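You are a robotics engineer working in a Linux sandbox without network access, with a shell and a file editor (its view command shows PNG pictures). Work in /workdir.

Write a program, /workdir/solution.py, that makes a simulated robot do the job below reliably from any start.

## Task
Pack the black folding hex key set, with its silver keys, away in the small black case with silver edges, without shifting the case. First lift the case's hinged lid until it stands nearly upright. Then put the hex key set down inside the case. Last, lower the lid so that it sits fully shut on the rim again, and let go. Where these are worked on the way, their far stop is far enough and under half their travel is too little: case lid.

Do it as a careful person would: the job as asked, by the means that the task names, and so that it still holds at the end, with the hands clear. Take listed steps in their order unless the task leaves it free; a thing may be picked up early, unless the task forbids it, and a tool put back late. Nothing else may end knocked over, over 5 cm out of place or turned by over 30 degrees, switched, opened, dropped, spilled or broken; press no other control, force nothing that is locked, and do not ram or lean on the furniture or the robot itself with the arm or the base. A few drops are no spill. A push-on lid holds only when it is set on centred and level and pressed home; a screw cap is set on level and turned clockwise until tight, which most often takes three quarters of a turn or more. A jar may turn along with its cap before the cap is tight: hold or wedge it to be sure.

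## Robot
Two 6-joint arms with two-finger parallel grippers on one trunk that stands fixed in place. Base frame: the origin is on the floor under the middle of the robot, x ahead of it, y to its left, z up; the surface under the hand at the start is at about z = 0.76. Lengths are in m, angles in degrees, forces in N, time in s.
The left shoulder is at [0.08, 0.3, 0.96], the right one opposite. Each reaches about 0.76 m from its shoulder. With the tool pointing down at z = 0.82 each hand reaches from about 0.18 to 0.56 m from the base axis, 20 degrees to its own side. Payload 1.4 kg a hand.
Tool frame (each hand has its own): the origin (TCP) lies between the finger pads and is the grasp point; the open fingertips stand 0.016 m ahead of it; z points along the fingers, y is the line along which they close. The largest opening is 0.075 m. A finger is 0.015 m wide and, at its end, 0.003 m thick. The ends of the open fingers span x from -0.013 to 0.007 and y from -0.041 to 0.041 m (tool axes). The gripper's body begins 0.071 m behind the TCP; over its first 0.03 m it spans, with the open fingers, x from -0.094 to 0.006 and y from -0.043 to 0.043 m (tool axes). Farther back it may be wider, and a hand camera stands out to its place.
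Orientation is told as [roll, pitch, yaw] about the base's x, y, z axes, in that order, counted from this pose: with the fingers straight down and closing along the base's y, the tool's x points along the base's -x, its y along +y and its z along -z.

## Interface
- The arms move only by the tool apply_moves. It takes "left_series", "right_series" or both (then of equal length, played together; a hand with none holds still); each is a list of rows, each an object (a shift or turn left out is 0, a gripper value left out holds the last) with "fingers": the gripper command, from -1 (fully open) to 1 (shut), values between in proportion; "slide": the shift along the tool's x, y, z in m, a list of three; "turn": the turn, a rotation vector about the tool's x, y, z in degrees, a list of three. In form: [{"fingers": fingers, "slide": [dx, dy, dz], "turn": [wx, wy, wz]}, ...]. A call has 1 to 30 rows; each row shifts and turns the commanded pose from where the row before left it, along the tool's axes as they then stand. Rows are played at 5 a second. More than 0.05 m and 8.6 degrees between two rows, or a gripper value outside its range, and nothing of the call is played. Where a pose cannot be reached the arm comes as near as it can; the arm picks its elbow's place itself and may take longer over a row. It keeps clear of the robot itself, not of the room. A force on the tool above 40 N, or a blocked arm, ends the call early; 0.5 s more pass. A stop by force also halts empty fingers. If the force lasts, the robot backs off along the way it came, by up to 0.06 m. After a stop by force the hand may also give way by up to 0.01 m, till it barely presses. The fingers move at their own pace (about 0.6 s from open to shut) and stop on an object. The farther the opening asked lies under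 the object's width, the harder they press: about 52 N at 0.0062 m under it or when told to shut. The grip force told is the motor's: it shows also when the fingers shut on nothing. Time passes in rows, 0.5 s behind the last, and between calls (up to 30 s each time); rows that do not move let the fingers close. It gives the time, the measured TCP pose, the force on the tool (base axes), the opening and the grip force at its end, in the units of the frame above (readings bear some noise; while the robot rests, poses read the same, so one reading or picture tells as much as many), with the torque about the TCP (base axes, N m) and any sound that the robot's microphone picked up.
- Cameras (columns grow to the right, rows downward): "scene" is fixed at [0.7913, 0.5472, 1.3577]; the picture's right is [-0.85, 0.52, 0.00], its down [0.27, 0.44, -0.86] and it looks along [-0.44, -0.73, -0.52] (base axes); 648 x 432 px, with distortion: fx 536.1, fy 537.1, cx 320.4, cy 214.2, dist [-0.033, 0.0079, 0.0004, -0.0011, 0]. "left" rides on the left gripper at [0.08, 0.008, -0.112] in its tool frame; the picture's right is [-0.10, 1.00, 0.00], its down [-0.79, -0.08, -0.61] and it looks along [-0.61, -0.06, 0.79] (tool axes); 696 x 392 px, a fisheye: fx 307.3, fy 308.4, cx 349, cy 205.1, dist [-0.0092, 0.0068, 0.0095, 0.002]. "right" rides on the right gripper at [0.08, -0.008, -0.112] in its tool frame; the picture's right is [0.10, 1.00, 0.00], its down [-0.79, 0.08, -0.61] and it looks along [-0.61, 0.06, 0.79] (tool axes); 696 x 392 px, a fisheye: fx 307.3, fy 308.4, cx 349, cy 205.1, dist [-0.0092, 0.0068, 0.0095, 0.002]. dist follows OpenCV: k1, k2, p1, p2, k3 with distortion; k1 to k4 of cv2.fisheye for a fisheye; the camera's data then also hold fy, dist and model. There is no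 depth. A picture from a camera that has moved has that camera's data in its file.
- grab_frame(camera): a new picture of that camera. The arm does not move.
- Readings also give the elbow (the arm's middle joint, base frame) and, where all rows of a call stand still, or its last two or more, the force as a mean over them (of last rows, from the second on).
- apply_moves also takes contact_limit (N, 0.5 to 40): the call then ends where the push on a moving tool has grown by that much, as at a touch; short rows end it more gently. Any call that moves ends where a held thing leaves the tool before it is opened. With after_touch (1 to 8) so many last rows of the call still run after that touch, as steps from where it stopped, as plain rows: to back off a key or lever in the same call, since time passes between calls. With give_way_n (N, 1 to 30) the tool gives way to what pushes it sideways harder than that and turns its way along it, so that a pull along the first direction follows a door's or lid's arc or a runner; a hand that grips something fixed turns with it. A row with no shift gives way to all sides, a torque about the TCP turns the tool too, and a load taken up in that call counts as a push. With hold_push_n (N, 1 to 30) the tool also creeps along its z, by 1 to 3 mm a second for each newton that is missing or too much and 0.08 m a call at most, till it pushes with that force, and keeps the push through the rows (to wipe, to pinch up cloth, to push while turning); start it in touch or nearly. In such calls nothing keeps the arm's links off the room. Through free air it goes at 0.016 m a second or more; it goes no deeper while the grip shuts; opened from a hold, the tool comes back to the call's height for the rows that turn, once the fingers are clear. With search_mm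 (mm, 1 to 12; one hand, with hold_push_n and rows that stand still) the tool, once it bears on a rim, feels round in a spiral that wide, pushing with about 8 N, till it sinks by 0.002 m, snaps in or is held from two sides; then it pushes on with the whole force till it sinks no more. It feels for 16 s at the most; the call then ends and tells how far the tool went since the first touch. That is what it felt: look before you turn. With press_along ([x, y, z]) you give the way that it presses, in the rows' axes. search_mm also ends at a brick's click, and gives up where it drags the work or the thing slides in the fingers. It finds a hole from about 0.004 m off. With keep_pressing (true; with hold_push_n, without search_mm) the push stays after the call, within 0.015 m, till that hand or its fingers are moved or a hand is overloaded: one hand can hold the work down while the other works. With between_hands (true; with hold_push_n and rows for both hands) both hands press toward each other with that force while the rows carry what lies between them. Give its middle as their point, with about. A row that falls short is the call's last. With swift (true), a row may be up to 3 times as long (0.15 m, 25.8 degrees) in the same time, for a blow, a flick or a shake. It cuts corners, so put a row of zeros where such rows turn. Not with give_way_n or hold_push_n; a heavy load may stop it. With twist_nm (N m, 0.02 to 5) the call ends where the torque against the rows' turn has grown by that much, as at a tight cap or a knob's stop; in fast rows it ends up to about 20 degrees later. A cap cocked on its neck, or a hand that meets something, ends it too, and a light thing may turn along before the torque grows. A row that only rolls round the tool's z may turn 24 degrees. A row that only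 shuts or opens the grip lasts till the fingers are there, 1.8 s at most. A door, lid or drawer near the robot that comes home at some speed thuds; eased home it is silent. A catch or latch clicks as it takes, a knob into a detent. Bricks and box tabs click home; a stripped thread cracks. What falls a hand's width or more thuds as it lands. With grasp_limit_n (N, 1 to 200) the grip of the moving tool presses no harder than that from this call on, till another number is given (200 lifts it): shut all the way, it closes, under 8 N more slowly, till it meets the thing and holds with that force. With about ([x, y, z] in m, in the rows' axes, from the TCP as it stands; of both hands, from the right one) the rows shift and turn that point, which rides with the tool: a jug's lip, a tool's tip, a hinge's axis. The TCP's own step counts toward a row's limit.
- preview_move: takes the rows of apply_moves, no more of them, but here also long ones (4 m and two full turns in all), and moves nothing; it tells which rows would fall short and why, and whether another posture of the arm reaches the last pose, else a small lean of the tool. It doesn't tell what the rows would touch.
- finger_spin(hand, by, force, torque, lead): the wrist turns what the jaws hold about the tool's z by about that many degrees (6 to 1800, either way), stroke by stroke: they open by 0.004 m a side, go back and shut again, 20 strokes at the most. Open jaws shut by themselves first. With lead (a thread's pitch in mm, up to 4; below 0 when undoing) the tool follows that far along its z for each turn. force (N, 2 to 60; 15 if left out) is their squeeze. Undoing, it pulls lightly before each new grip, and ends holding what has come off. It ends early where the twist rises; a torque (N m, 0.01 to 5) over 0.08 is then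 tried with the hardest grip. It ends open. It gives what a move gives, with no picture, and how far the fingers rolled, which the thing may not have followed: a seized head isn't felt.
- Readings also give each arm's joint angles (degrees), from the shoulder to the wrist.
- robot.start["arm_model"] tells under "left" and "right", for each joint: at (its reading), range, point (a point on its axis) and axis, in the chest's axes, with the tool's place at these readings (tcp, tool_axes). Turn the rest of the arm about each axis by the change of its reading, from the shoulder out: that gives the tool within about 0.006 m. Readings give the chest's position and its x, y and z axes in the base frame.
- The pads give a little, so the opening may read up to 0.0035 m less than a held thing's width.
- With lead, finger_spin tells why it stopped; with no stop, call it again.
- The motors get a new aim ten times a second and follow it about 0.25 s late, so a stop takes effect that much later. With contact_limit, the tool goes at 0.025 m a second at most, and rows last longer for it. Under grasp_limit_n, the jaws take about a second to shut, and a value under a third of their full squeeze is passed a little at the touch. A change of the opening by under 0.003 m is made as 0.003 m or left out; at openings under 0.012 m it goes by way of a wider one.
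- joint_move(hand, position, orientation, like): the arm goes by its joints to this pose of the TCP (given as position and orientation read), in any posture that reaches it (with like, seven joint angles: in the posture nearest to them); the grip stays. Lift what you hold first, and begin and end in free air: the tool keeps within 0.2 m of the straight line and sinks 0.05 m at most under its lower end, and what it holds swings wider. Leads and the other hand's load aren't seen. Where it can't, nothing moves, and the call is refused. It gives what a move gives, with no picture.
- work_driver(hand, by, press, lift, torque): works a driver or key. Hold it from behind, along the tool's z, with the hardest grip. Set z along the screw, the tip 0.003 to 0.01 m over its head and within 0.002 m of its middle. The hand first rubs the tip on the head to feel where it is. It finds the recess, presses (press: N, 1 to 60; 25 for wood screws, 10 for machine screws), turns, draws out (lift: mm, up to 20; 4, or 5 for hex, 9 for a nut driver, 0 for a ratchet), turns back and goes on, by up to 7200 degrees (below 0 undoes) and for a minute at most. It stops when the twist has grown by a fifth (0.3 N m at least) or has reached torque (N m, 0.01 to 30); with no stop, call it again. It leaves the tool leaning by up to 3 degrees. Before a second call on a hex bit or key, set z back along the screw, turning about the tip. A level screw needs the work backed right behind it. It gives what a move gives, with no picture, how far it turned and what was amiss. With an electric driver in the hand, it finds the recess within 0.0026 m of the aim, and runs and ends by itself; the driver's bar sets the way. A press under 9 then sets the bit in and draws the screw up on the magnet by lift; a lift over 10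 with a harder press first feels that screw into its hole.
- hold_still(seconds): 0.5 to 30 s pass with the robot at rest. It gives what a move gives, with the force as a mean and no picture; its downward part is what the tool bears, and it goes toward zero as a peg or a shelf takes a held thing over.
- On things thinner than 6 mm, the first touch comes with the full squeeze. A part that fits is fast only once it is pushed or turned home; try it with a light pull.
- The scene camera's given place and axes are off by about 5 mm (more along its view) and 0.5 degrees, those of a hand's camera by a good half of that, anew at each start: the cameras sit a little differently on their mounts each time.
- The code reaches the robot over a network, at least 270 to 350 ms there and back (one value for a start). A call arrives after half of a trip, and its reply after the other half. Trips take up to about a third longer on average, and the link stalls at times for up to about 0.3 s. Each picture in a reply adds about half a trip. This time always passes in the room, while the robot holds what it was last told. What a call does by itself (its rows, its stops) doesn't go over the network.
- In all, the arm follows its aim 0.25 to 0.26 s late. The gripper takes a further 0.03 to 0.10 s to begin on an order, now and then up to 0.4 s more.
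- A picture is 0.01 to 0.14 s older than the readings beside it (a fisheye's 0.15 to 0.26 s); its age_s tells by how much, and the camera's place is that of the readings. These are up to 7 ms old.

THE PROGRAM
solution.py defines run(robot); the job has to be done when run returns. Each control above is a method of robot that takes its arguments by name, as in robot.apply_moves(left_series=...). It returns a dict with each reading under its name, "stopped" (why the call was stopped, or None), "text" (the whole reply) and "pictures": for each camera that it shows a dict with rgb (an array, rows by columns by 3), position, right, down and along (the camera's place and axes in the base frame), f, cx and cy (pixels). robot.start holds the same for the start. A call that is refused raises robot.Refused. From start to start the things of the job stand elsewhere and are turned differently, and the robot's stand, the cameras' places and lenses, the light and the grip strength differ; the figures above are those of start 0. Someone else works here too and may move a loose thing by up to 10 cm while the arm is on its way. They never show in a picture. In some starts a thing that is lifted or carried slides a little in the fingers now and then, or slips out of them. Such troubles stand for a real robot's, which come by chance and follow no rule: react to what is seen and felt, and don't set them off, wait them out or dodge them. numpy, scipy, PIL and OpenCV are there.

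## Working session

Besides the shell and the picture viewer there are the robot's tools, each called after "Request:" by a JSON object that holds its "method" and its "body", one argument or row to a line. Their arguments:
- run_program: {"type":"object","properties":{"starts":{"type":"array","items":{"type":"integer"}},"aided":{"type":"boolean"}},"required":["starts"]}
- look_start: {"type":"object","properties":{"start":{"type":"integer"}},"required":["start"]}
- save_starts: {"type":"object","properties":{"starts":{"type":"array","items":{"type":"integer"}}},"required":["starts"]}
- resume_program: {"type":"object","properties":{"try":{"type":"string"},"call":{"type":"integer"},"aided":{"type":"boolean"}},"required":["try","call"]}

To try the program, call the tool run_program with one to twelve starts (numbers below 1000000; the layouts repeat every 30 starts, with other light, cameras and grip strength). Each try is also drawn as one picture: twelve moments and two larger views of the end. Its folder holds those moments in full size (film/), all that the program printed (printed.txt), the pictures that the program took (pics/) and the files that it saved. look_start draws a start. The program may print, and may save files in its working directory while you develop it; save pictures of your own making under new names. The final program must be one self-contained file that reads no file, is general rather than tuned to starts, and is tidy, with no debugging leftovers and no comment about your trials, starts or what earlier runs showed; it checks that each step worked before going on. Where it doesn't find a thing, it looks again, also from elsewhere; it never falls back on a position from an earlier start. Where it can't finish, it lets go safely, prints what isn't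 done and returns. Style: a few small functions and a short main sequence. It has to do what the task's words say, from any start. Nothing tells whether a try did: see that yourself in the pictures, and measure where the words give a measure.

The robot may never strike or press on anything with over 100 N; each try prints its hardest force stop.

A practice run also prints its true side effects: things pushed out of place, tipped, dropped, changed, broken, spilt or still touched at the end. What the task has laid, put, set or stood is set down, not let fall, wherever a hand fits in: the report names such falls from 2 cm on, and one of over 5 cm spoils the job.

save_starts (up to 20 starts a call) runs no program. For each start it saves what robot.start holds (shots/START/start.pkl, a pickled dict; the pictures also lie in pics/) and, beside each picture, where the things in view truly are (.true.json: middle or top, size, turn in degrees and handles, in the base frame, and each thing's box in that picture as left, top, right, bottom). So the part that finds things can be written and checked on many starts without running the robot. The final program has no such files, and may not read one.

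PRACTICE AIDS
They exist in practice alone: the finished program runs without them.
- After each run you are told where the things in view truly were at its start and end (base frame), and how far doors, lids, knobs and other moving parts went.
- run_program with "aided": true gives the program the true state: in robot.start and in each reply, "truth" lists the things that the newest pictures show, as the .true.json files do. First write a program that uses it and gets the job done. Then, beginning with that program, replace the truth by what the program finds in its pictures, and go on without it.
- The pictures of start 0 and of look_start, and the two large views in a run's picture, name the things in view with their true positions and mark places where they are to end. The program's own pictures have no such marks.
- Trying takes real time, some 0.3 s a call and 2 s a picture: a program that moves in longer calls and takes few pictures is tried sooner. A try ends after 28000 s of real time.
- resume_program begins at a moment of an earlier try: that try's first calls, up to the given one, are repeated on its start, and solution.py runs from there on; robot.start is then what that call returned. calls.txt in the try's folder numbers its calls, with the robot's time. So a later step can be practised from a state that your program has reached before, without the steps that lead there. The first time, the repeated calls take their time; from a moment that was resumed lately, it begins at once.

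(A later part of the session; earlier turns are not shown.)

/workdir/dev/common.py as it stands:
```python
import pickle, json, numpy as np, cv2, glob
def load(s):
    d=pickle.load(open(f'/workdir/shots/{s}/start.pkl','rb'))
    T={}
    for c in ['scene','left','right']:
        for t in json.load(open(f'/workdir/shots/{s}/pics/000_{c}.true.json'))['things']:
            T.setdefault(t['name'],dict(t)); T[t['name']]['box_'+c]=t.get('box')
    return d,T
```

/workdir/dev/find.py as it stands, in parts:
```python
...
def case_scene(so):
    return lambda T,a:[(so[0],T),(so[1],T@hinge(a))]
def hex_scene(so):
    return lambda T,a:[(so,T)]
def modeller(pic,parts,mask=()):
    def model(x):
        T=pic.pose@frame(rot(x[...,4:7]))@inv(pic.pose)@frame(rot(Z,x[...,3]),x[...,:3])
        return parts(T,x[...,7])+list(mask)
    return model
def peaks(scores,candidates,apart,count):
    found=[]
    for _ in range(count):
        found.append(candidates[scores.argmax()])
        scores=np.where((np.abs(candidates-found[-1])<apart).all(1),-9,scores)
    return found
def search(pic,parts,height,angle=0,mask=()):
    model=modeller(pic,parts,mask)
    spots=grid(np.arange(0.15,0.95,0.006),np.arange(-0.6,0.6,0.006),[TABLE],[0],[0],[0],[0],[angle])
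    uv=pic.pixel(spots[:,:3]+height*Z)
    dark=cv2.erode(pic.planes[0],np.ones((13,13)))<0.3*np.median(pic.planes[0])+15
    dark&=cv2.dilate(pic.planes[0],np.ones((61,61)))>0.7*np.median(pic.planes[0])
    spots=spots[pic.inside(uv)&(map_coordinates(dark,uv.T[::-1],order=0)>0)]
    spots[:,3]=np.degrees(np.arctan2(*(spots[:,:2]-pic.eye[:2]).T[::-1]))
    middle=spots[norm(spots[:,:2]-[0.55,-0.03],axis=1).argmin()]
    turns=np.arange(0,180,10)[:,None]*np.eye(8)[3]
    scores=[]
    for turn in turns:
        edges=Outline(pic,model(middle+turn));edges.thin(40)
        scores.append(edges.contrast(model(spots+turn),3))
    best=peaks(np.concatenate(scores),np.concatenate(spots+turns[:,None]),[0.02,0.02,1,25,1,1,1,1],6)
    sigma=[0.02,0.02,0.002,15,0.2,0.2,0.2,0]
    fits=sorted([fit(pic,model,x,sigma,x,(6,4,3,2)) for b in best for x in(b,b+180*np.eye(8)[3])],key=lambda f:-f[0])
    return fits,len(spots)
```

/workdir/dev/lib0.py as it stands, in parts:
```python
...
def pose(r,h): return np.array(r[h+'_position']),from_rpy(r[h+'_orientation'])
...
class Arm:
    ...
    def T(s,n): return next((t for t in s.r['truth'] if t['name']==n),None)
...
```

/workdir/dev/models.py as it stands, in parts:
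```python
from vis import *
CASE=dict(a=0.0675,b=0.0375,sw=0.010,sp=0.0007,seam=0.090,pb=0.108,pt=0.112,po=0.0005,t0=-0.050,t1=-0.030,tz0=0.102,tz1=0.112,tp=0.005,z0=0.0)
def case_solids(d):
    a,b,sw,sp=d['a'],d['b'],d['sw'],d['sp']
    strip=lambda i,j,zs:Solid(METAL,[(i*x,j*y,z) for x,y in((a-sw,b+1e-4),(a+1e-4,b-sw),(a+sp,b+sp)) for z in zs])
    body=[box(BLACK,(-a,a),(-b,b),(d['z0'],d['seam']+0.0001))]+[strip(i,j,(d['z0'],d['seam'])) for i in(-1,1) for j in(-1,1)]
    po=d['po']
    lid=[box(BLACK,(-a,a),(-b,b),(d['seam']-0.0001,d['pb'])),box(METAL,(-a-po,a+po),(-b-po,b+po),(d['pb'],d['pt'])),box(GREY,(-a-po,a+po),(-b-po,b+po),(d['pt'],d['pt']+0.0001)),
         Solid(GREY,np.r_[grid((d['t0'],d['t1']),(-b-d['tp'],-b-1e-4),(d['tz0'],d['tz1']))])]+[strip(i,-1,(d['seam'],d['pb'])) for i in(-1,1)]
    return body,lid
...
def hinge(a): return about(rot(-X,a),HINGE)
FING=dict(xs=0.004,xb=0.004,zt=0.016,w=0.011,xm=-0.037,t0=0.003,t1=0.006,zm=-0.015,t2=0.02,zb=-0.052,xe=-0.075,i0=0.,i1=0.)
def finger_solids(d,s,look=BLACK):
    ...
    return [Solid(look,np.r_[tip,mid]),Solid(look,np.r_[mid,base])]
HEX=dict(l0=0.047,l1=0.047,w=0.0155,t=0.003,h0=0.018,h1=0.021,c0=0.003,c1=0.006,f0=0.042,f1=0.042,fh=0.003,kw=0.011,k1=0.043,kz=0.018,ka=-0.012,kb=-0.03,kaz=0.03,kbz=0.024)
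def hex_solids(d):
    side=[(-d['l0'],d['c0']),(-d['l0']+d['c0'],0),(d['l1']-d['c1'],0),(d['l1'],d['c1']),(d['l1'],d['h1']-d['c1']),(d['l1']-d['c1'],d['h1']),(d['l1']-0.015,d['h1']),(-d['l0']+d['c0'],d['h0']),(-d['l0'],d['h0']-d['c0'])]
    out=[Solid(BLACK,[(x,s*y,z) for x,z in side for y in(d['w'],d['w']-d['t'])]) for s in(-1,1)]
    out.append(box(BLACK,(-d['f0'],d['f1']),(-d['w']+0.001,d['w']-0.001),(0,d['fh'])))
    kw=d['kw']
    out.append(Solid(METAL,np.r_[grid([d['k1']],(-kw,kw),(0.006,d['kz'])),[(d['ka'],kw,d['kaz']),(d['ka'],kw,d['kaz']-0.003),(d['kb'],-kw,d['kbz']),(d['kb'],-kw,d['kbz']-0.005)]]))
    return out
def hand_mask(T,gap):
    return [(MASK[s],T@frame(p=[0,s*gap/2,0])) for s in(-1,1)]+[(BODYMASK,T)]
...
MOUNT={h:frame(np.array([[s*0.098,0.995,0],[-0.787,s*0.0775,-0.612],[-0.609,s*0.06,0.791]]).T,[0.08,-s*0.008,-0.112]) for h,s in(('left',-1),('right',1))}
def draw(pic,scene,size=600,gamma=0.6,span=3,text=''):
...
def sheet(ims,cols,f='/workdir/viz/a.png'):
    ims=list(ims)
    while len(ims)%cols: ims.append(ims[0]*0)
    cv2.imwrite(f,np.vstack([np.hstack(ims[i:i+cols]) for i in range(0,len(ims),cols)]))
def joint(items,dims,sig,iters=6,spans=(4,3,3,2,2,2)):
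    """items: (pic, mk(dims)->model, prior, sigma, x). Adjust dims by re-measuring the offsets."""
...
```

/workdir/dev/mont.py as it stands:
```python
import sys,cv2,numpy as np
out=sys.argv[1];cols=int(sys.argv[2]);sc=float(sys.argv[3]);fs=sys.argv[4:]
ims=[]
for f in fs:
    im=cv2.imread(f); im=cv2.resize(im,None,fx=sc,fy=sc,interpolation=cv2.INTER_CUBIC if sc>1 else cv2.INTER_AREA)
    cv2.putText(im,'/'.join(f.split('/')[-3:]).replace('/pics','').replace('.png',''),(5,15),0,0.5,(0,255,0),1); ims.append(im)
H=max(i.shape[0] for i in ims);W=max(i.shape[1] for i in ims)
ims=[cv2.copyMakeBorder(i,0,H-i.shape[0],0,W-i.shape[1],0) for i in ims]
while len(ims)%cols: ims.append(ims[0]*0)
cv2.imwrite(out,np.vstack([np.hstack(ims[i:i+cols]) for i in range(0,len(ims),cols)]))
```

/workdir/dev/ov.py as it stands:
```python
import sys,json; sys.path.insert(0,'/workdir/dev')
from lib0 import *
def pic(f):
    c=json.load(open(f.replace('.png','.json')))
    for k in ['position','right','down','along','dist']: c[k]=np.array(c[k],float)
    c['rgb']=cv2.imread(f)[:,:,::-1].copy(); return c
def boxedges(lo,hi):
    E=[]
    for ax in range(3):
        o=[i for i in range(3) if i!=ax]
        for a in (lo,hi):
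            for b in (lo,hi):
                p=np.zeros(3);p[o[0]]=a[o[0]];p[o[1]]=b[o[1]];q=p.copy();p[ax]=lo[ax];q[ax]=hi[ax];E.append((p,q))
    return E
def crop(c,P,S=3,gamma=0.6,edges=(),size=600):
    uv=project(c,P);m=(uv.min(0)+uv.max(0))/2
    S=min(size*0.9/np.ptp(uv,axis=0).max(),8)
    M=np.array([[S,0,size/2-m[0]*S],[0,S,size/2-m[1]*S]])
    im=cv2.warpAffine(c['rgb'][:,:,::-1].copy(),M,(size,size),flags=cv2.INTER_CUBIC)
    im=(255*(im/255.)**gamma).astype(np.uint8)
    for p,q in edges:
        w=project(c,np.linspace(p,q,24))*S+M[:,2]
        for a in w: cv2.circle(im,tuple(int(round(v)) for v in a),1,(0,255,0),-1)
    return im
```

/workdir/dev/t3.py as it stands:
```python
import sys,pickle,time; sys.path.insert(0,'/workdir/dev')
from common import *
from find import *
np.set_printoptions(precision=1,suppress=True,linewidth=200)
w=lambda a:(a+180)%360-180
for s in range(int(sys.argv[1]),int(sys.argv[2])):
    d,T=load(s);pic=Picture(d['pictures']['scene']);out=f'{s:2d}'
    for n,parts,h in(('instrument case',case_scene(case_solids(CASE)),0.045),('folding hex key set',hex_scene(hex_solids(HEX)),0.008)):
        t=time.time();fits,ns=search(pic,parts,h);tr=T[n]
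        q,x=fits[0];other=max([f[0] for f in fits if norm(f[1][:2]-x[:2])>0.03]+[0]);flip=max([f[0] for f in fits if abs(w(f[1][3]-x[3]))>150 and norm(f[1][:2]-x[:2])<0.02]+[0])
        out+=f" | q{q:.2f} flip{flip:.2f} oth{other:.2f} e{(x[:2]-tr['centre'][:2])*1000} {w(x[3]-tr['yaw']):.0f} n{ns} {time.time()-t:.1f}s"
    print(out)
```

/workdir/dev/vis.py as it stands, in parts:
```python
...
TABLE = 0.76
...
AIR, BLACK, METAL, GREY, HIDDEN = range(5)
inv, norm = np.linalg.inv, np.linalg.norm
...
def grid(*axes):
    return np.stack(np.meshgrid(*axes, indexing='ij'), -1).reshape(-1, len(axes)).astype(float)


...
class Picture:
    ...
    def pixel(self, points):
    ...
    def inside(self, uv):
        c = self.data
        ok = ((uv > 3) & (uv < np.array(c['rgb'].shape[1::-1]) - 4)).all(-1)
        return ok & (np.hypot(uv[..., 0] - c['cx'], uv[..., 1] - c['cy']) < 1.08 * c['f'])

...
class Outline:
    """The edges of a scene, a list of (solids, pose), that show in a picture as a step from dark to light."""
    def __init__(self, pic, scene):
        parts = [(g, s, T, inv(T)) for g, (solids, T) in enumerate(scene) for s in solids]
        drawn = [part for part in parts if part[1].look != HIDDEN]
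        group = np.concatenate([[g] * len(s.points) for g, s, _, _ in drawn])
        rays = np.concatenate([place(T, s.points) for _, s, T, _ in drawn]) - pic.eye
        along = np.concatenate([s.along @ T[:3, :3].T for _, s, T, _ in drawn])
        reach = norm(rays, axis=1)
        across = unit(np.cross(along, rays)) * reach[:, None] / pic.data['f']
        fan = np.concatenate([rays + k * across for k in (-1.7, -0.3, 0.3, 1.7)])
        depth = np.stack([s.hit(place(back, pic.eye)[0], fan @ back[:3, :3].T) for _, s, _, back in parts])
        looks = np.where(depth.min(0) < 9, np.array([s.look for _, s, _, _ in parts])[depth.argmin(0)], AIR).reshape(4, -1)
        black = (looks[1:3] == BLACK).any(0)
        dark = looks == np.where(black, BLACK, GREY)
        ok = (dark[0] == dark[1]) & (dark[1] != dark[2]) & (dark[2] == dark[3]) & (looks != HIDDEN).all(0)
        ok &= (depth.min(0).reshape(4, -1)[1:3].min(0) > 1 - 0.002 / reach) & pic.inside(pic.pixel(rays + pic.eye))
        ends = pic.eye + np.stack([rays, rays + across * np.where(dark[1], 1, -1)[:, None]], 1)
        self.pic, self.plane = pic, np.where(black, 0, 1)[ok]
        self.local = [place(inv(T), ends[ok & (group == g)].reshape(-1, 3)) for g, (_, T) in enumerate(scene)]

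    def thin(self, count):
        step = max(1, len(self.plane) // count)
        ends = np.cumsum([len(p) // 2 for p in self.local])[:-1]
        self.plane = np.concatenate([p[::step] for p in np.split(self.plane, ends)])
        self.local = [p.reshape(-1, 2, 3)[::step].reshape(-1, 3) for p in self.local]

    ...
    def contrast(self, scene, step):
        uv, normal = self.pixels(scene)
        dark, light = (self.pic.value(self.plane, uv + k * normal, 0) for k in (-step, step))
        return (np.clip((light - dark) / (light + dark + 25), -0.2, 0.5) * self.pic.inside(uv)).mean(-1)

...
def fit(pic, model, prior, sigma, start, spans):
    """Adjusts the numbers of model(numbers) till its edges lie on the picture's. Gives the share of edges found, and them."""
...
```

View /workdir/viz/a.png

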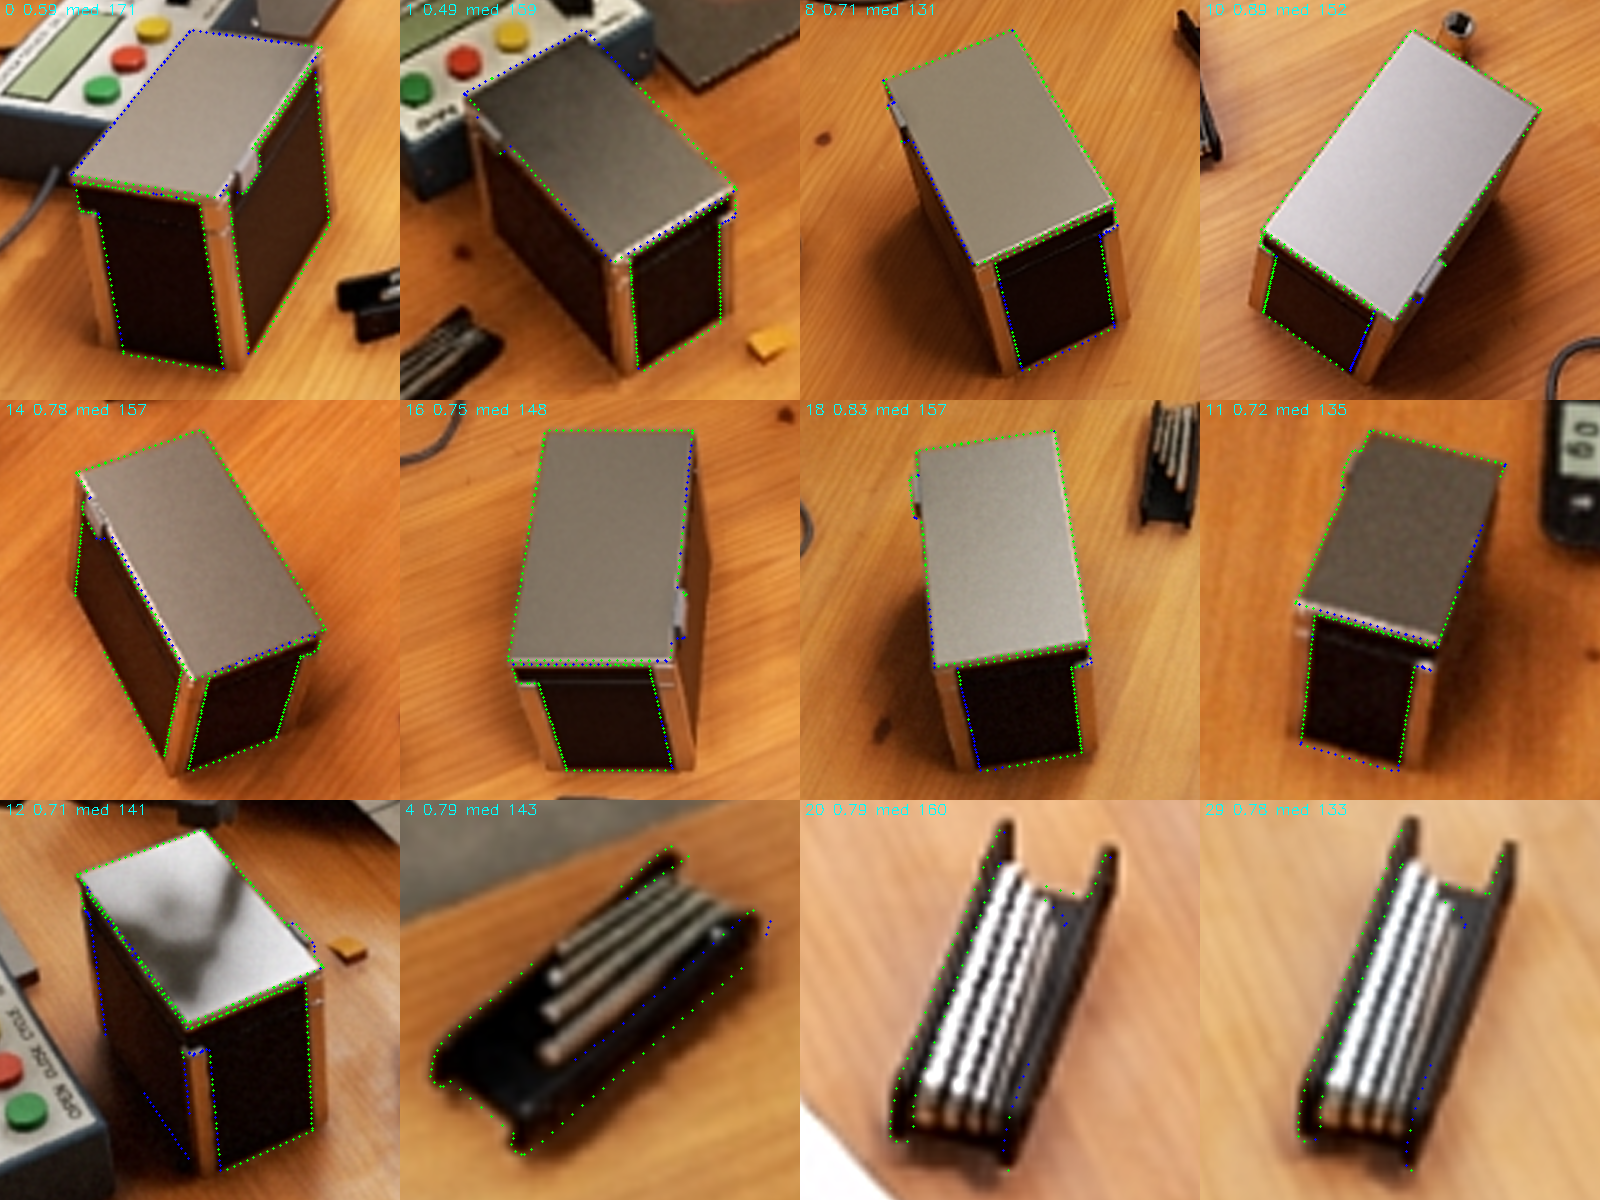

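```bash
cd /workdir; python3 - <<'E'
s=open('/workdir/dev/vis.py').read()
s=s.replace("for k in (-1.7, -0.3, 0.3, 1.7)])","for k in (-1.7, -0.3, 0.3, 1.7, 0)])")
s=s.replace("AIR).reshape(4, -1)","AIR).reshape(5, -1)[:4]")
s=s.replace("(depth.min(0).reshape(4, -1)[1:3].min(0) > 1 - 0.002 / reach)","(depth.min(0).reshape(5, -1)[4] > 1 - 0.002 / reach)")
open('/workdir/dev/vis.py','w').write(s)
s=open('/workdir/dev/find.py').read()
i=s.index('def search')
s=s[:i]+'''def search(pic,parts,size,angle=0,mask=()):
    model=modeller(pic,parts,mask)
    pitch=0.003+0.025*size
    spots=grid(np.arange(0.15,0.95,pitch),np.arange(-0.6,0.6,pitch),[TABLE],[0],[0],[0],[0],[angle])
    uv=pic.pixel(spots[:,:3]+0.3*size*Z)
    red,warm=pic.planes
    dark=cv2.erode(red,np.ones((int(size*300),)*2))<0.3*np.median(red)+15
    dark&=cv2.blur(((warm>0.25*red)&(red>0.5*np.median(red))).astype(np.float32),(int(size*1000)+30,)*2)>0.25
    spots=spots[pic.inside(uv)&(map_coordinates(dark,uv.T[::-1],order=0)>0)]
    spots[:,3]=np.degrees(np.arctan2(*(spots[:,:2]-pic.eye[:2]).T[::-1]))
    middle=spots[norm(spots[:,:2]-[0.55,-0.03],axis=1).argmin()]
    turns=np.arange(0,360,9)[:,None]*np.eye(8)[3]
    scores=[]
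    for turn in turns:
        edges=Outline(pic,model(middle+turn));edges.thin(40)
        scores.append(edges.contrast(model(spots+turn),pitch*550))
    best=peaks(np.concatenate(scores),np.concatenate(spots+turns[:,None]),[0.02,0.02,1,25,1,1,1,1],8)
    sigma=[0.02,0.02,0.002,15,0.2,0.2,0.2,0]
    fits=sorted([fit(pic,model,x,sigma,x,(6,4,3,2)) for b in best for x in(b,b+180*np.eye(8)[3])],key=lambda f:-f[0])
    return fits,len(spots)
'''
open('/workdir/dev/find.py','w').write(s)
s=open('/workdir/dev/t3.py').read().replace('0.045','0.135').replace('0.008','0.05')
open('/workdir/dev/t3.py','w').write(s)
E
export OMP_NUM_THREADS=1 OPENBLAS_NUM_THREADS=1; (python3 dev/t3.py 0 15 > /tmp/a & python3 dev/t3.py 15 30 > /tmp/b; wait); cat /tmp/a /tmp/b
```

```text
 0 | q0.60 flip0.55 oth0.29 e[-0.9 -5.6] 0 n7920 4.5s | q0.84 flip0.63 oth0.49 e[-3.  -8.5] 0 n7011 3.3s
 1 | q0.57 flip0.52 oth0.44 e[-1.7  4.9] -0 n12766 6.3s | q0.86 flip0.64 oth0.62 e[-1.5  3. ] 0 n14496 7.1s
 2 | q0.73 flip0.69 oth0.28 e[ 4.4 -6.1] 0 n5252 3.0s | q0.66 flip0.58 oth0.43 e[  9.7 -10.3] -0 n4915 2.0s
 3 | q0.80 flip0.70 oth0.44 e[-8.  12.2] 0 n8693 4.5s | q0.70 flip0.57 oth0.48 e[-8.3 17. ] 1 n8509 3.5s
 4 | q0.83 flip0.77 oth0.31 e[-2.8 12.4] 0 n3670 2.2s | q0.77 flip0.65 oth0.33 e[-1.4 12.7] -0 n3411 1.3s
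 5 | q0.88 flip0.79 oth0.46 e[ 9.  -8.2] -0 n5006 2.7s | q0.75 flip0.66 oth0.43 e[11.9 -8.8] 0 n5117 2.1s
 6 | q0.80 flip0.73 oth0.32 e[-3.7  1.7] -1 n8684 4.2s | q0.79 flip0.64 oth0.56 e[-1.6  3.4] 1 n8822 3.3s
 7 | q0.89 flip0.82 oth0.42 e[-7.7 -7.7] 1 n10524 5.2s | q0.78 flip0.69 oth0.50 e[-4.7 -9.7] 1 n11021 4.9s
 8 | q0.69 flip0.62 oth0.32 e[-6.3 -3.7] 0 n10992 5.7s | q0.77 flip0.74 oth0.46 e[-4.4 -2.6] -1 n10862 4.9s
 9 | q0.86 flip0.78 oth0.42 e[-4.  -2.3] 1 n10430 5.5s | q0.77 flip0.67 oth0.51 e[-1.   0.4] 1 n11286 4.9s
10 | q0.83 flip0.76 oth0.38 e[ 4.7 -5.6] -0 n3829 2.5s | q0.76 flip0.73 oth0.37 e[ 3.4 -8.8] 180 n3739 1.6s
11 | q0.67 flip0.61 oth0.31 e[  4.4 -17. ] -1 n12415 6.3s | q0.85 flip0.62 oth0.58 e[  7.1 -16.3] -1 n13955 6.8s
12 | q0.69 flip0.66 oth0.32 e[-6. -3.] -0 n4941 2.9s | q0.77 flip0.65 oth0.39 e[-8.8 -4.5] 0 n4812 2.6s
13 | q0.80 flip0.74 oth0.51 e[-1.4  1.7] 0 n10653 5.3s | q0.67 flip0.54 oth0.48 e[-0.3  2.7] 1 n10322 4.2s
14 | q0.79 flip0.70 oth0.35 e[-9.7  0. ] 0 n6147 3.2s | q0.86 flip0.62 oth0.62 e[-9.1  4.3] 0 n6208 2.4s
15 | q0.77 flip0.72 oth0.28 e[-4.7  3.5] -1 n10877 5.7s | q0.82 flip0.75 oth0.42 e[-7.  2.] 0 n10707 4.5s
16 | q0.74 flip0.68 oth0.44 e[-2.  -0.9] -1 n7981 4.3s | q0.81 flip0.72 oth0.46 e[-1.6 -7.1] -1 n8161 3.5s
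17 | q0.84 flip0.74 oth0.31 e[ 6.4 -5. ] -1 n6818 3.5s | q0.93 flip0.79 oth0.59 e[ 6.7 -3.8] -1 n5640 2.6s
18 | q0.83 flip0.74 oth0.37 e[-0.7  1.5] 0 n7627 4.0s | q0.75 flip0.74 oth0.47 e[1.6 4.1] 179 n7442 3.1s
19 | q0.82 flip0.77 oth0.40 e[ 0.4 -0.7] -0 n10763 5.3s | q0.84 flip0.65 oth0.45 e[ 0.3 -6.1] 2 n10492 4.4s
20 | q0.81 flip0.75 oth0.42 e[ 1.8 -5.1] 0 n9651 4.7s | q0.81 flip0.79 oth0.49 e[ 2.8 -6. ] 1 n11179 4.3s
21 | q0.89 flip0.81 oth0.25 e[  1.1 -15.7] -0 n8521 4.1s | q0.89 flip0.68 oth0.57 e[ -1.5 -21. ] -0 n8608 4.0s
22 | q0.85 flip0.78 oth0.31 e[0.4 0.2] -0 n5959 3.1s | q0.62 flip0.59 oth0.49 e[ 1.9 -1.6] -1 n6087 2.6s
23 | q0.93 flip0.86 oth0.40 e[-9.1 -4. ] -0 n8224 4.5s | q0.79 flip0.68 oth0.41 e[-8.7 -3.3] 1 n6860 3.0s
24 | q0.76 flip0.68 oth0.37 e[-3.7  0.2] 0 n8924 4.7s | q0.65 flip0.57 oth0.48 e[-5.1  2. ] -1 n9123 4.1s
25 | q0.90 flip0.83 oth0.36 e[-3.6  5.4] -0 n11292 5.6s | q0.85 flip0.66 oth0.57 e[-2.1  4.1] -1 n10592 5.0s
26 | q0.68 flip0.61 oth0.26 e[ 3.7 -9. ] 1 n7198 4.2s | q0.82 flip0.64 oth0.52 e[  1.5 -22.6] 0 n6739 2.9s
27 | q0.86 flip0.79 oth0.36 e[-4.3  1.5] 1 n9075 4.7s | q0.76 flip0.75 oth0.46 e[-5.6  2.5] -0 n9057 3.8s
28 | q0.85 flip0.78 oth0.35 e[-4.2  3.1] 0 n7113 3.9s | q0.75 flip0.67 oth0.51 e[-2.6  3.2] 1 n7002 3.0s
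29 | q0.80 flip0.72 oth0.23 e[-8.2 -0. ] -0 n6428 3.3s | q0.47 flip0.41 oth0.43 e[-134.5 -399. ] -63 n6289 2.6s
```

```bash
cd /workdir; cat >> dev/find.py <<'E'
def refine(pic,parts,prior,mask,sigma=(0.012,0.012,0.012,1,4,4,4,0),width=12):
    model=modeller(pic,parts,mask)
    pans=np.arange(-width,width+0.1,0.8)
    tries=prior+grid([0],[0],[0],[0],pans,pans,[-4,0,4],[0])
    edges=Outline(pic,model(prior))
    if len(edges.plane)<20: return 0,prior
    edges.thin(100)
    scene=model(tries)
    scores=edges.contrast(scene,4)+edges.contrast(scene,9)
    return max((fit(pic,model,prior,sigma,x,(16,12,8,5,3,2)) for x in peaks(scores,tries,[1,1,1,1,3,3,9,1],3)),key=lambda f:f[0])
E
cat > dev/t5.py <<'E'
import sys,pickle,time; sys.path.insert(0,'/workdir/dev')
from common import *
from find import *
from ov import pic as loadpic
np.set_printoptions(precision=1,suppress=True,linewidth=200)
k=int(sys.argv[1])
n,mkparts,D=(('instrument case',lambda d:case_scene(case_solids(d)),CASE),('folding hex key set',lambda d:hex_scene(hex_solids(d)),HEX))[k]
P=[]
for s in range(30):
    d,T=load(s);x=np.array([*T[n]['centre'][:2],0.76,T[n]['yaw'],0,0,0,0])
    for h in('scene','left','right'):
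        if T[n].get('box_'+h): P.append((d['pictures'][h],h,x,0.075))
def add(run,h,ids,p,gap):
    for i in ids: P.append((loadpic(f'runs/{run}/pics/{i:03d}_{h}.png'),h,np.array([p[0],p[1],0.76,p[2],0,0,0,0]),gap))
if k==0:
    add('004_start16','right',(3,5,8),(0.442,-0.029,-71),0.075);add('006_start22','right',(7,24),(0.431,-0.157,-149),0);add('006_start22','right',(34,39),(0.435,-0.154,-151),0);add('007_start21','left',(9,28),(0.466,-0.168,-142),0)
else:
    t=load(21)[1][n];p=(*t['centre'][:2],t['yaw']);add('008_start21','left',(10,16),p,0.075);add('007_start21','left',(9,28,48,57,86,88),p,0)
items=[]
for c,h,x0,gap in P:
    pic=Picture(c);mask=[] if h=='scene' else hand_mask(pic.pose@inv(MOUNT[h]),gap)
    sg=[0.02,0.02,0.002,3,0.2,0.2,0.2,0] if h=='scene' else (0.012,0.012,0.012,1,4,4,4,0)
    q,x=fit(pic,modeller(pic,mkparts(D)),x0,sg,x0,(10,6,4,3,2)) if h=='scene' else refine(pic,mkparts(D),x0,mask)
    if h!='scene': print(f'{q:.2f}',end=' ')
    if q>0.45: items.append((pic,lambda d,pic=pic,mask=mask:modeller(pic,mkparts(d),mask),x0,sg,x,h))
print(len(items))
sig={kk:0.002 for kk in(('b','sw','sp','seam','pb','pt','po','t0','t1','tz0','tz1','tp'),('l0','w','t','h0','h1','c0','c1','f0','f1','fh','kw','k1','kz','ka','kb','kaz','kbz'))[k]}
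if k==0: sig['tz1']=1e-6; sig['pt']=1e-6
d,xs=joint([it[:5] for it in items],D,sig)
H=[(it,x) for it,x in zip(items,xs) if it[5]!='scene']
print(np.array([x-it[2] for it,x in H]).std(0)*[1e3,1e3,1e3,1,1,1,1,1])
sheet([draw(it[0],it[1](d)(x),460) for it,x in H[-12:]],4,f'/workdir/viz/{"ab"[k]}.png')
pickle.dump(d,open(f'/workdir/dev/dims{k}.pkl','wb'))
E
export OMP_NUM_THREADS=1 OPENBLAS_NUM_THREADS=1; (python3 dev/t5.py 0 > /tmp/a 2>&1 & python3 dev/t5.py 1 > /tmp/b 2>&1; wait); cat /tmp/a /tmp/b
```

```text
0.56 0.00 0.96 0.82 0.43 0.70 0.72 0.87 0.59 0.60 0.89 0.75 0.63 0.80 0.09 0.85 0.68 0.46 0.49 0.00 0.64 0.67 0.67 0.64 0.94 0.63 0.55 0.68 0.57 0.65 0.00 0.43 0.74 0.79 0.45 0.69 0.84 0.60 0.56 0.84 0.35 0.64 0.79 0.74 0.41 0.71 0.00 0.76 0.83 0.70 0.72 0.63 0.80 0.66 0.49 0.90 0.54 0.93 0.94 0.79 0.87 0.81 0.52 0.43 0.48 0.66 0.69 0.63 0.72 89
score 0.738
score 0.762
score 0.765
score 0.761
score 0.76
score 0.76
{'a': 0.0675, 'b': 0.0374, 'sw': 0.0087, 'sp': 0.002, 'seam': 0.0919, 'pb': 0.1076, 'pt': 0.112, 'po': 0.0006, 't0': -0.0501, 't1': -0.0301, 'tz0': 0.1027, 'tz1': 0.112, 'tp': 0.0045, 'z0': 0.0}
{'b': 0.05, 'sw': 0.06, 'sp': 0.26, 'seam': 0.11, 'pb': 0.08, 'pt': 0.0, 'po': 0.05, 't0': 0.26, 't1': 0.24, 'tz0': 0.32, 'tz1': 0.0, 'tp': 0.18}
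[5.6 4.2 5.  0.2 2.4 1.6 2.3 0. ]
0.81 0.72 0.76 0.71 0.84 0.73 0.66 0.00 0.79 0.90 0.65 0.73 0.76 0.74 0.70 0.73 0.65 0.00 0.93 0.77 0.74 0.68 0.88 0.90 0.69 0.55 0.00 0.61 0.65 0.78 0.41 0.64 0.82 0.77 0.63 0.67 0.81 0.69 0.85 0.77 0.50 0.72 0.00 0.78 0.00 0.80 0.70 0.95 0.66 0.76 0.65 0.00 0.74 0.74 0.17 0.63 0.59 0.74 0.66 0.59 0.59 0.60 0.72 83
score 0.756
score 0.796
score 0.814
score 0.817
score 0.819
score 0.798
{'l0': 0.0459, 'l1': 0.047, 'w': 0.0153, 't': 0.004, 'h0': 0.0188, 'h1': 0.0183, 'c0': 0.0027, 'c1': 0.0052, 'f0': 0.0397, 'f1': 0.0419, 'fh': 0.0024, 'kw': 0.0095, 'k1': 0.0434, 'kz': 0.0175, 'ka': -0.0095, 'kb': -0.0293, 'kaz': 0.0322, 'kbz': 0.0251}
{'l0': 0.32, 'w': 0.08, 't': 0.12, 'h0': 0.27, 'h1': 0.24, 'c0': 0.27, 'c1': 0.29, 'f0': 0.39, 'f1': 0.36, 'fh': 0.8, 'kw': 0.1, 'k1': 0.34, 'kz': 0.32, 'ka': 0.6, 'kb': 0.43, 'kaz': 0.53, 'kbz': 0.26}
[2.4 2.4 2.3 0.1 1.8 1.8 1.8 0. ]
```

View /workdir/viz/a.png

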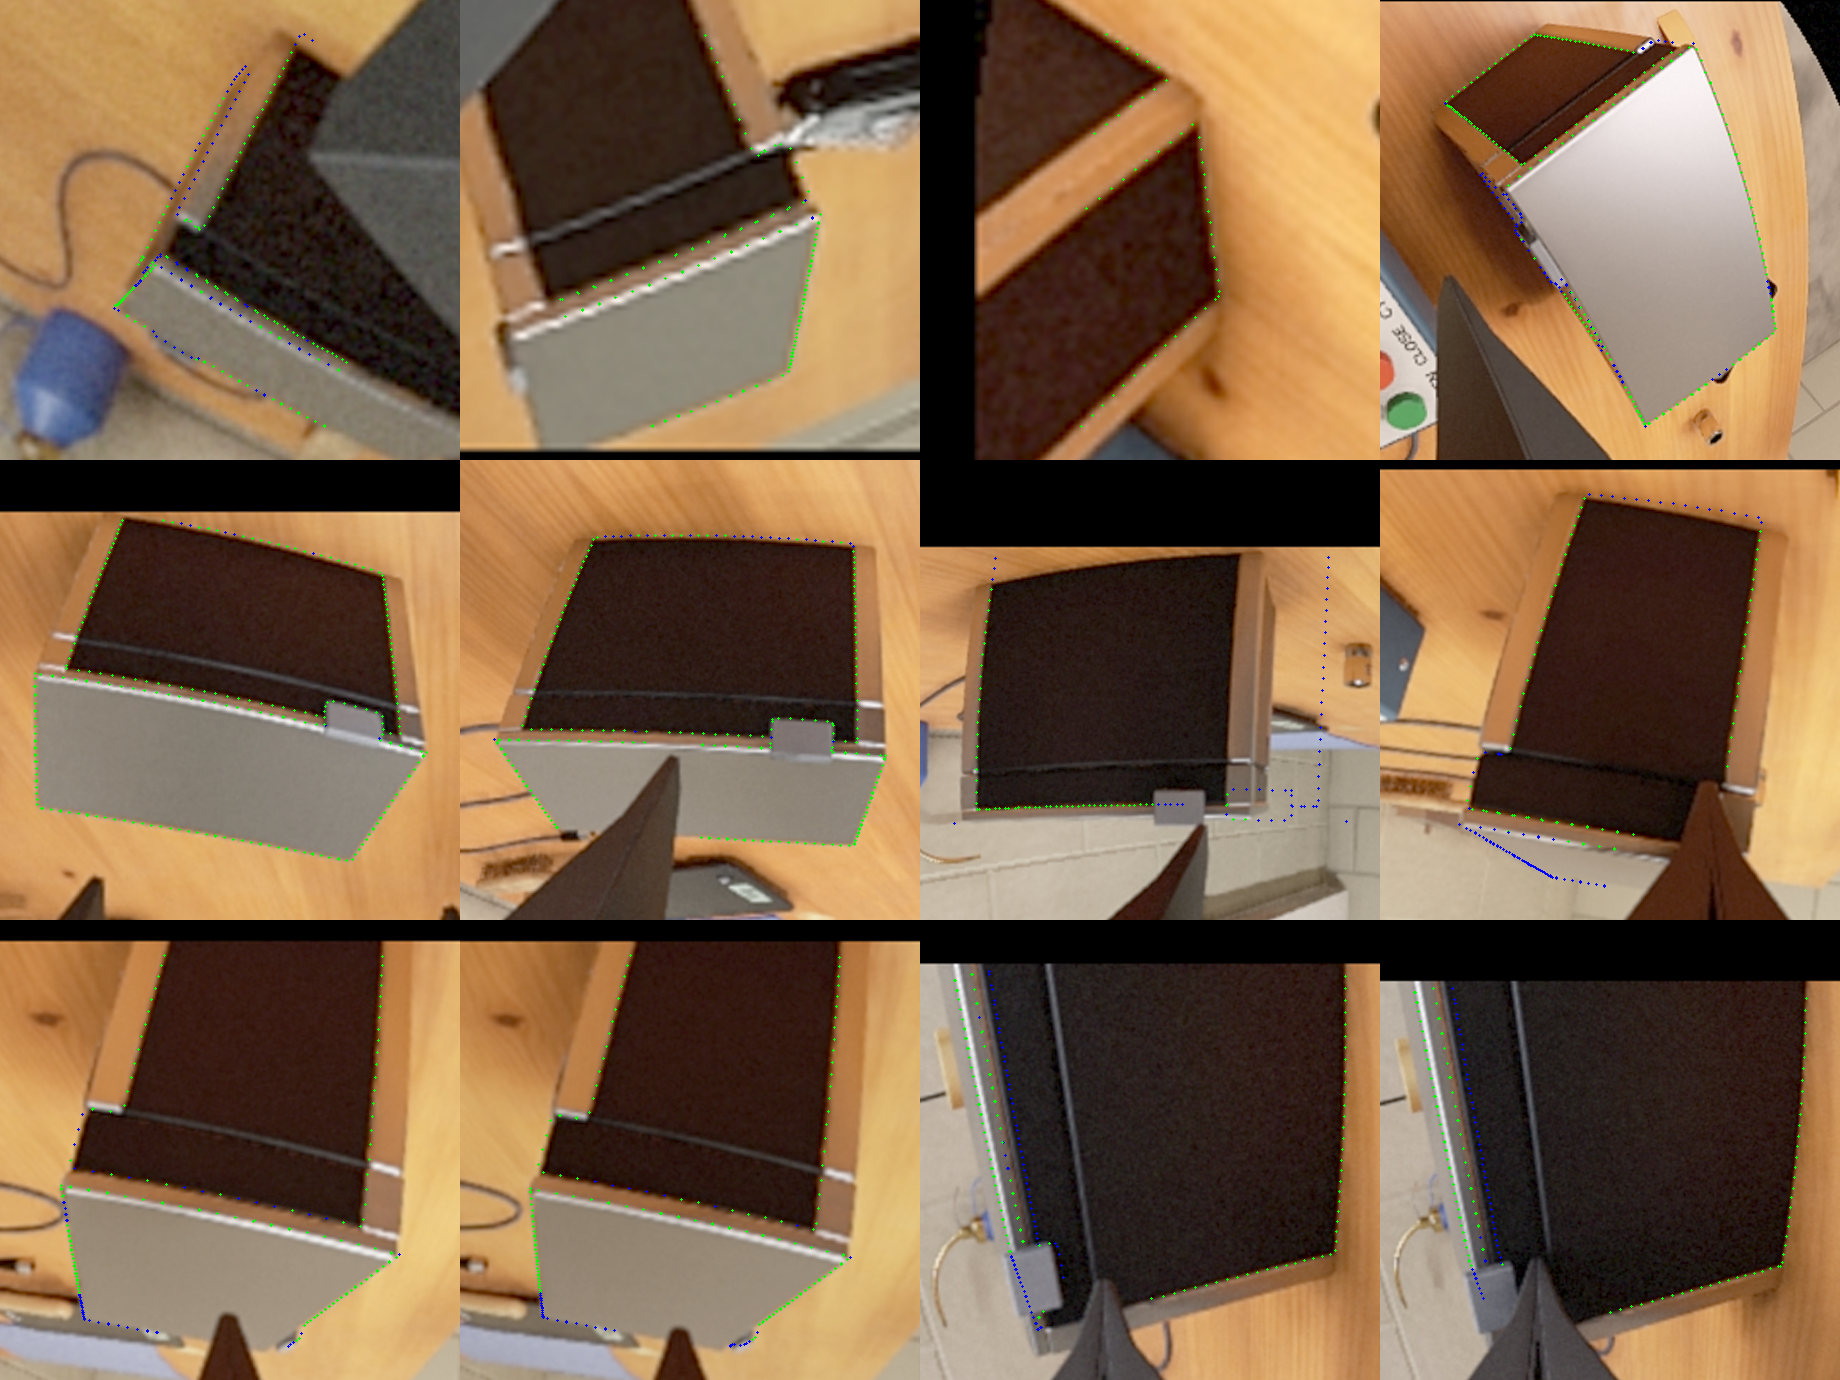

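```bash
cd /workdir; python3 - <<'E'
s=open('/workdir/dev/vis.py').read()
s=s.replace("& (looks != HIDDEN).all(0)\n","& (looks != HIDDEN).all(0)\n        ok &= black | (looks == AIR).any(0)\n")
open('/workdir/dev/vis.py','w').write(s)
s=open('/workdir/dev/t5.py').read().replace("(3,5,8)","(3,5)").replace("if h!='scene': print(f'{q:.2f}',end=' ')","pass").replace("q>0.45","q>0.6")
s=s.replace("if k==0: sig['tz1']=1e-6; sig['pt']=1e-6","if k==0: sig['z0']=0.002; sig['pt']=1e-6")
open('/workdir/dev/t5.py','w').write(s)
E
export OMP_NUM_THREADS=1 OPENBLAS_NUM_THREADS=1; python3 dev/t5.py 0; python3 dev/mont.py viz/c.png 1 0.6 viz/a.png viz/b.png
```

```text
82
score 0.809
score 0.859
score 0.865
score 0.863
score 0.863
score 0.863
{'a': 0.0675, 'b': 0.0377, 'sw': 0.009, 'sp': 0.0017, 'seam': 0.092, 'pb': 0.1073, 'pt': 0.112, 'po': 0.0003, 't0': -0.0495, 't1': -0.0303, 'tz0': 0.1018, 'tz1': 0.115, 'tp': 0.0036, 'z0': 0.003}
{'b': 0.04, 'sw': 0.06, 'sp': 0.26, 'seam': 0.24, 'pb': 0.11, 'pt': 0.0, 'po': 0.04, 't0': 0.32, 't1': 0.34, 'tz0': 0.33, 'tz1': 0.29, 'tp': 0.21, 'z0': 0.2}
[5.3 3.7 4.  0.2 2.4 1.6 2.1 0. ]
```

View /workdir/viz/c.png

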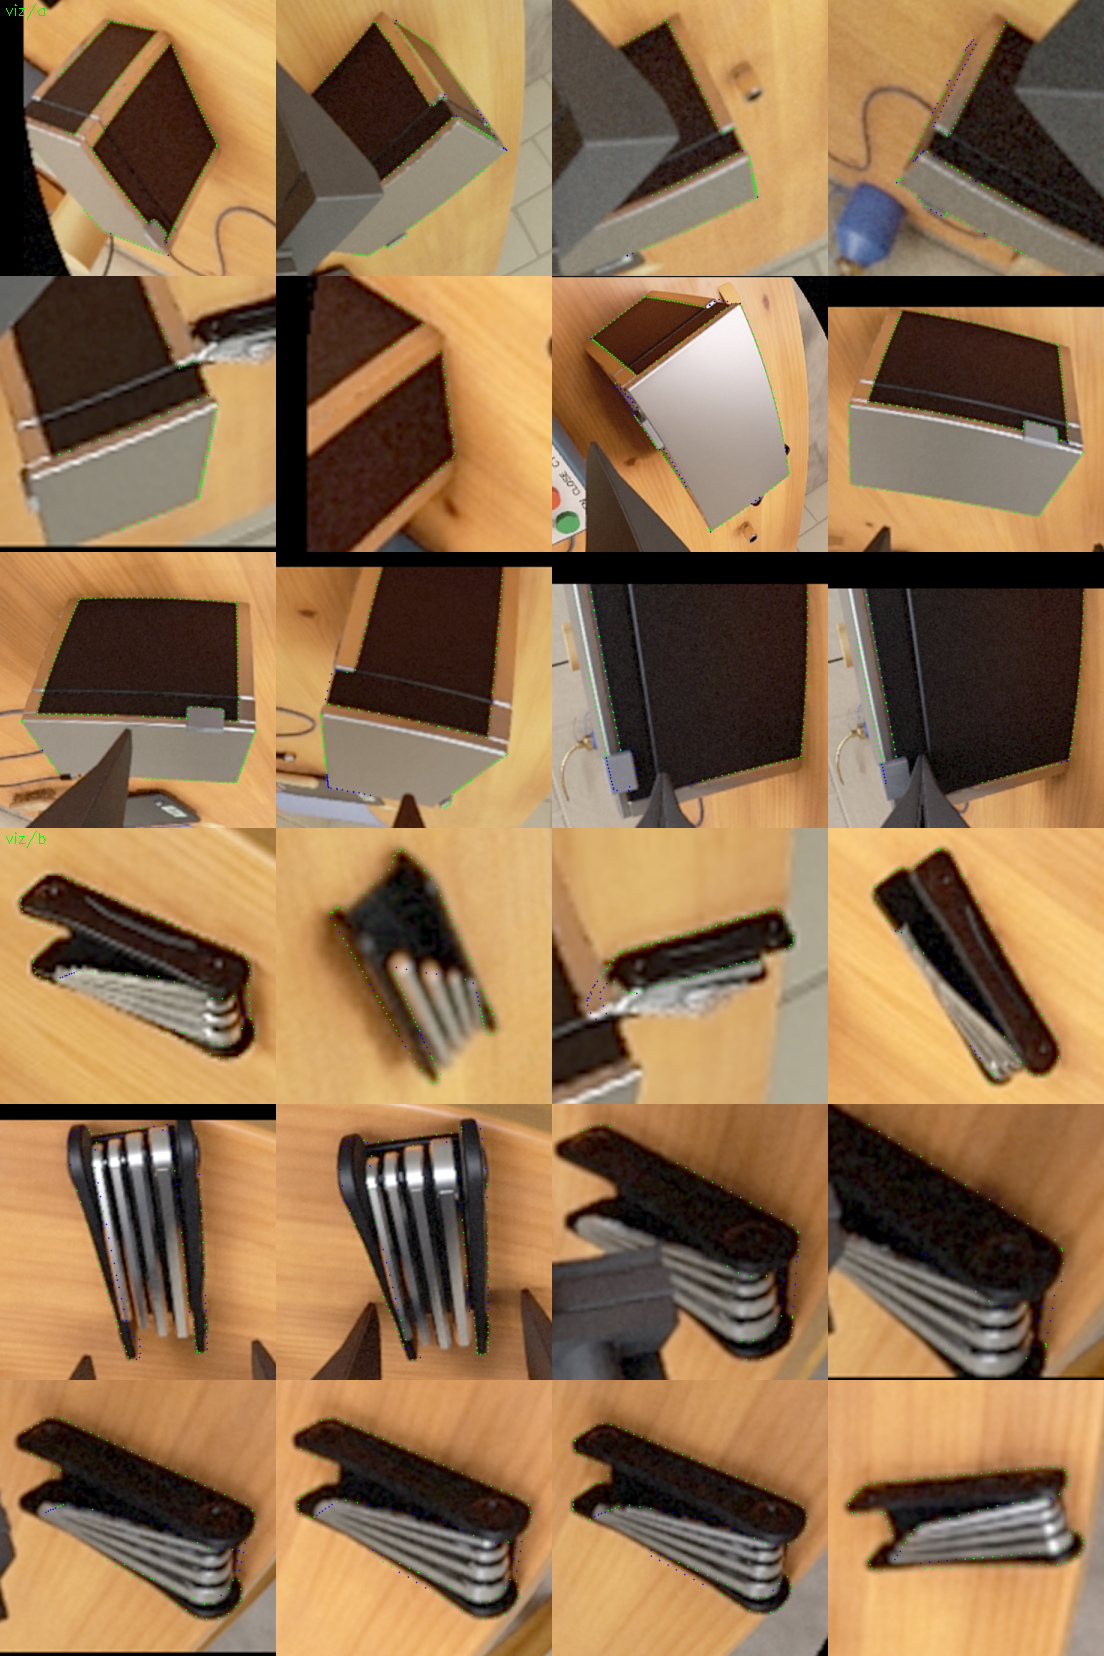

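```bash
cd /workdir; python3 - <<'E'
s=open('/workdir/dev/t5.py').read().replace("if k==0: sig['z0']=0.002; sig['pt']=1e-6","")
open('/workdir/dev/t5.py','w').write(s)
s=open('/workdir/dev/models.py').read()
s=s.replace("sw=0.010,sp=0.0007,seam=0.090,pb=0.108,pt=0.112,po=0.0005,t0=-0.050,t1=-0.030,tz0=0.102,tz1=0.112,tp=0.005","sw=0.009,sp=0.0015,seam=0.090,pb=0.105,pt=0.1095,po=0.0003,t0=-0.050,t1=-0.030,tz0=0.0995,tz1=0.1125,tp=0.004")
s=s.replace("HEX=dict(l0=0.047,l1=0.047,w=0.0155,t=0.003,h0=0.018,h1=0.021,c0=0.003,c1=0.006,f0=0.042,f1=0.042,fh=0.003,kw=0.011,k1=0.043,kz=0.018,ka=-0.012,kb=-0.03,kaz=0.03,kbz=0.024)","HEX=dict(l0=0.046,l1=0.047,w=0.0153,t=0.004,h0=0.0185,h1=0.0185,c0=0.003,c1=0.005,f0=0.04,f1=0.042,fh=0.003,kw=0.0095,k1=0.043,kz=0.0175,ka=-0.01,kb=-0.029,kaz=0.032,kbz=0.025)")
s=s.replace("(d['l1']-0.015,d['h1']),","").replace("FING=dict(xs=0.004,xb=0.004,zt=0.016,w=0.011,xm=-0.037,t0=0.003,t1=0.006,zm=-0.015,t2=0.02,zb=-0.052,xe=-0.075,i0=0.,i1=0.)","FING=dict(xs=0.0073,xb=0.0085,zt=0.0131,w=0.0115,xm=-0.033,t0=0.0022,t1=0.0069,zm=-0.015,t2=0.0216,zb=-0.052,xe=-0.075,i0=-0.0004,i1=0.0008)")
open('/workdir/dev/models.py','w').write(s)
E
export OMP_NUM_THREADS=1 OPENBLAS_NUM_THREADS=1; (python3 dev/t5.py 0 > /tmp/a 2>&1 & python3 dev/t5.py 1 > /tmp/b 2>&1; wait); grep -v score /tmp/a; grep -v score /tmp/b; tail -n 4 /tmp/a | head -1
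```

```text
88
{'a': 0.0675, 'b': 0.0377, 'sw': 0.0089, 'sp': 0.002, 'seam': 0.0899, 'pb': 0.1052, 'pt': 0.1102, 'po': 0.0003, 't0': -0.0497, 't1': -0.0304, 'tz0': 0.0997, 'tz1': 0.1132, 'tp': 0.0036, 'z0': 0.0}
{'b': 0.05, 'sw': 0.06, 'sp': 0.24, 'seam': 0.23, 'pb': 0.11, 'pt': 0.12, 'po': 0.05, 't0': 0.32, 't1': 0.34, 'tz0': 0.31, 'tz1': 0.29, 'tp': 0.19}
[5.3 3.5 4.  0.2 2.4 1.6 2.2 0. ]
82
{'l0': 0.0455, 'l1': 0.047, 'w': 0.0154, 't': 0.0042, 'h0': 0.0187, 'h1': 0.0178, 'c0': 0.0025, 'c1': 0.0045, 'f0': 0.0393, 'f1': 0.041, 'fh': 0.0025, 'kw': 0.0095, 'k1': 0.0434, 'kz': 0.0173, 'ka': -0.0092, 'kb': -0.0288, 'kaz': 0.0328, 'kbz': 0.0254}
{'l0': 0.28, 'w': 0.08, 't': 0.14, 'h0': 0.25, 'h1': 0.22, 'c0': 0.26, 'c1': 0.24, 'f0': 0.37, 'f1': 0.31, 'fh': 0.75, 'kw': 0.1, 'k1': 0.28, 'kz': 0.29, 'ka': 0.62, 'kb': 0.42, 'kaz': 0.47, 'kbz': 0.25}
[2.6 2.4 2.1 0.1 1.5 1.3 1.9 0. ]
score 0.848
```

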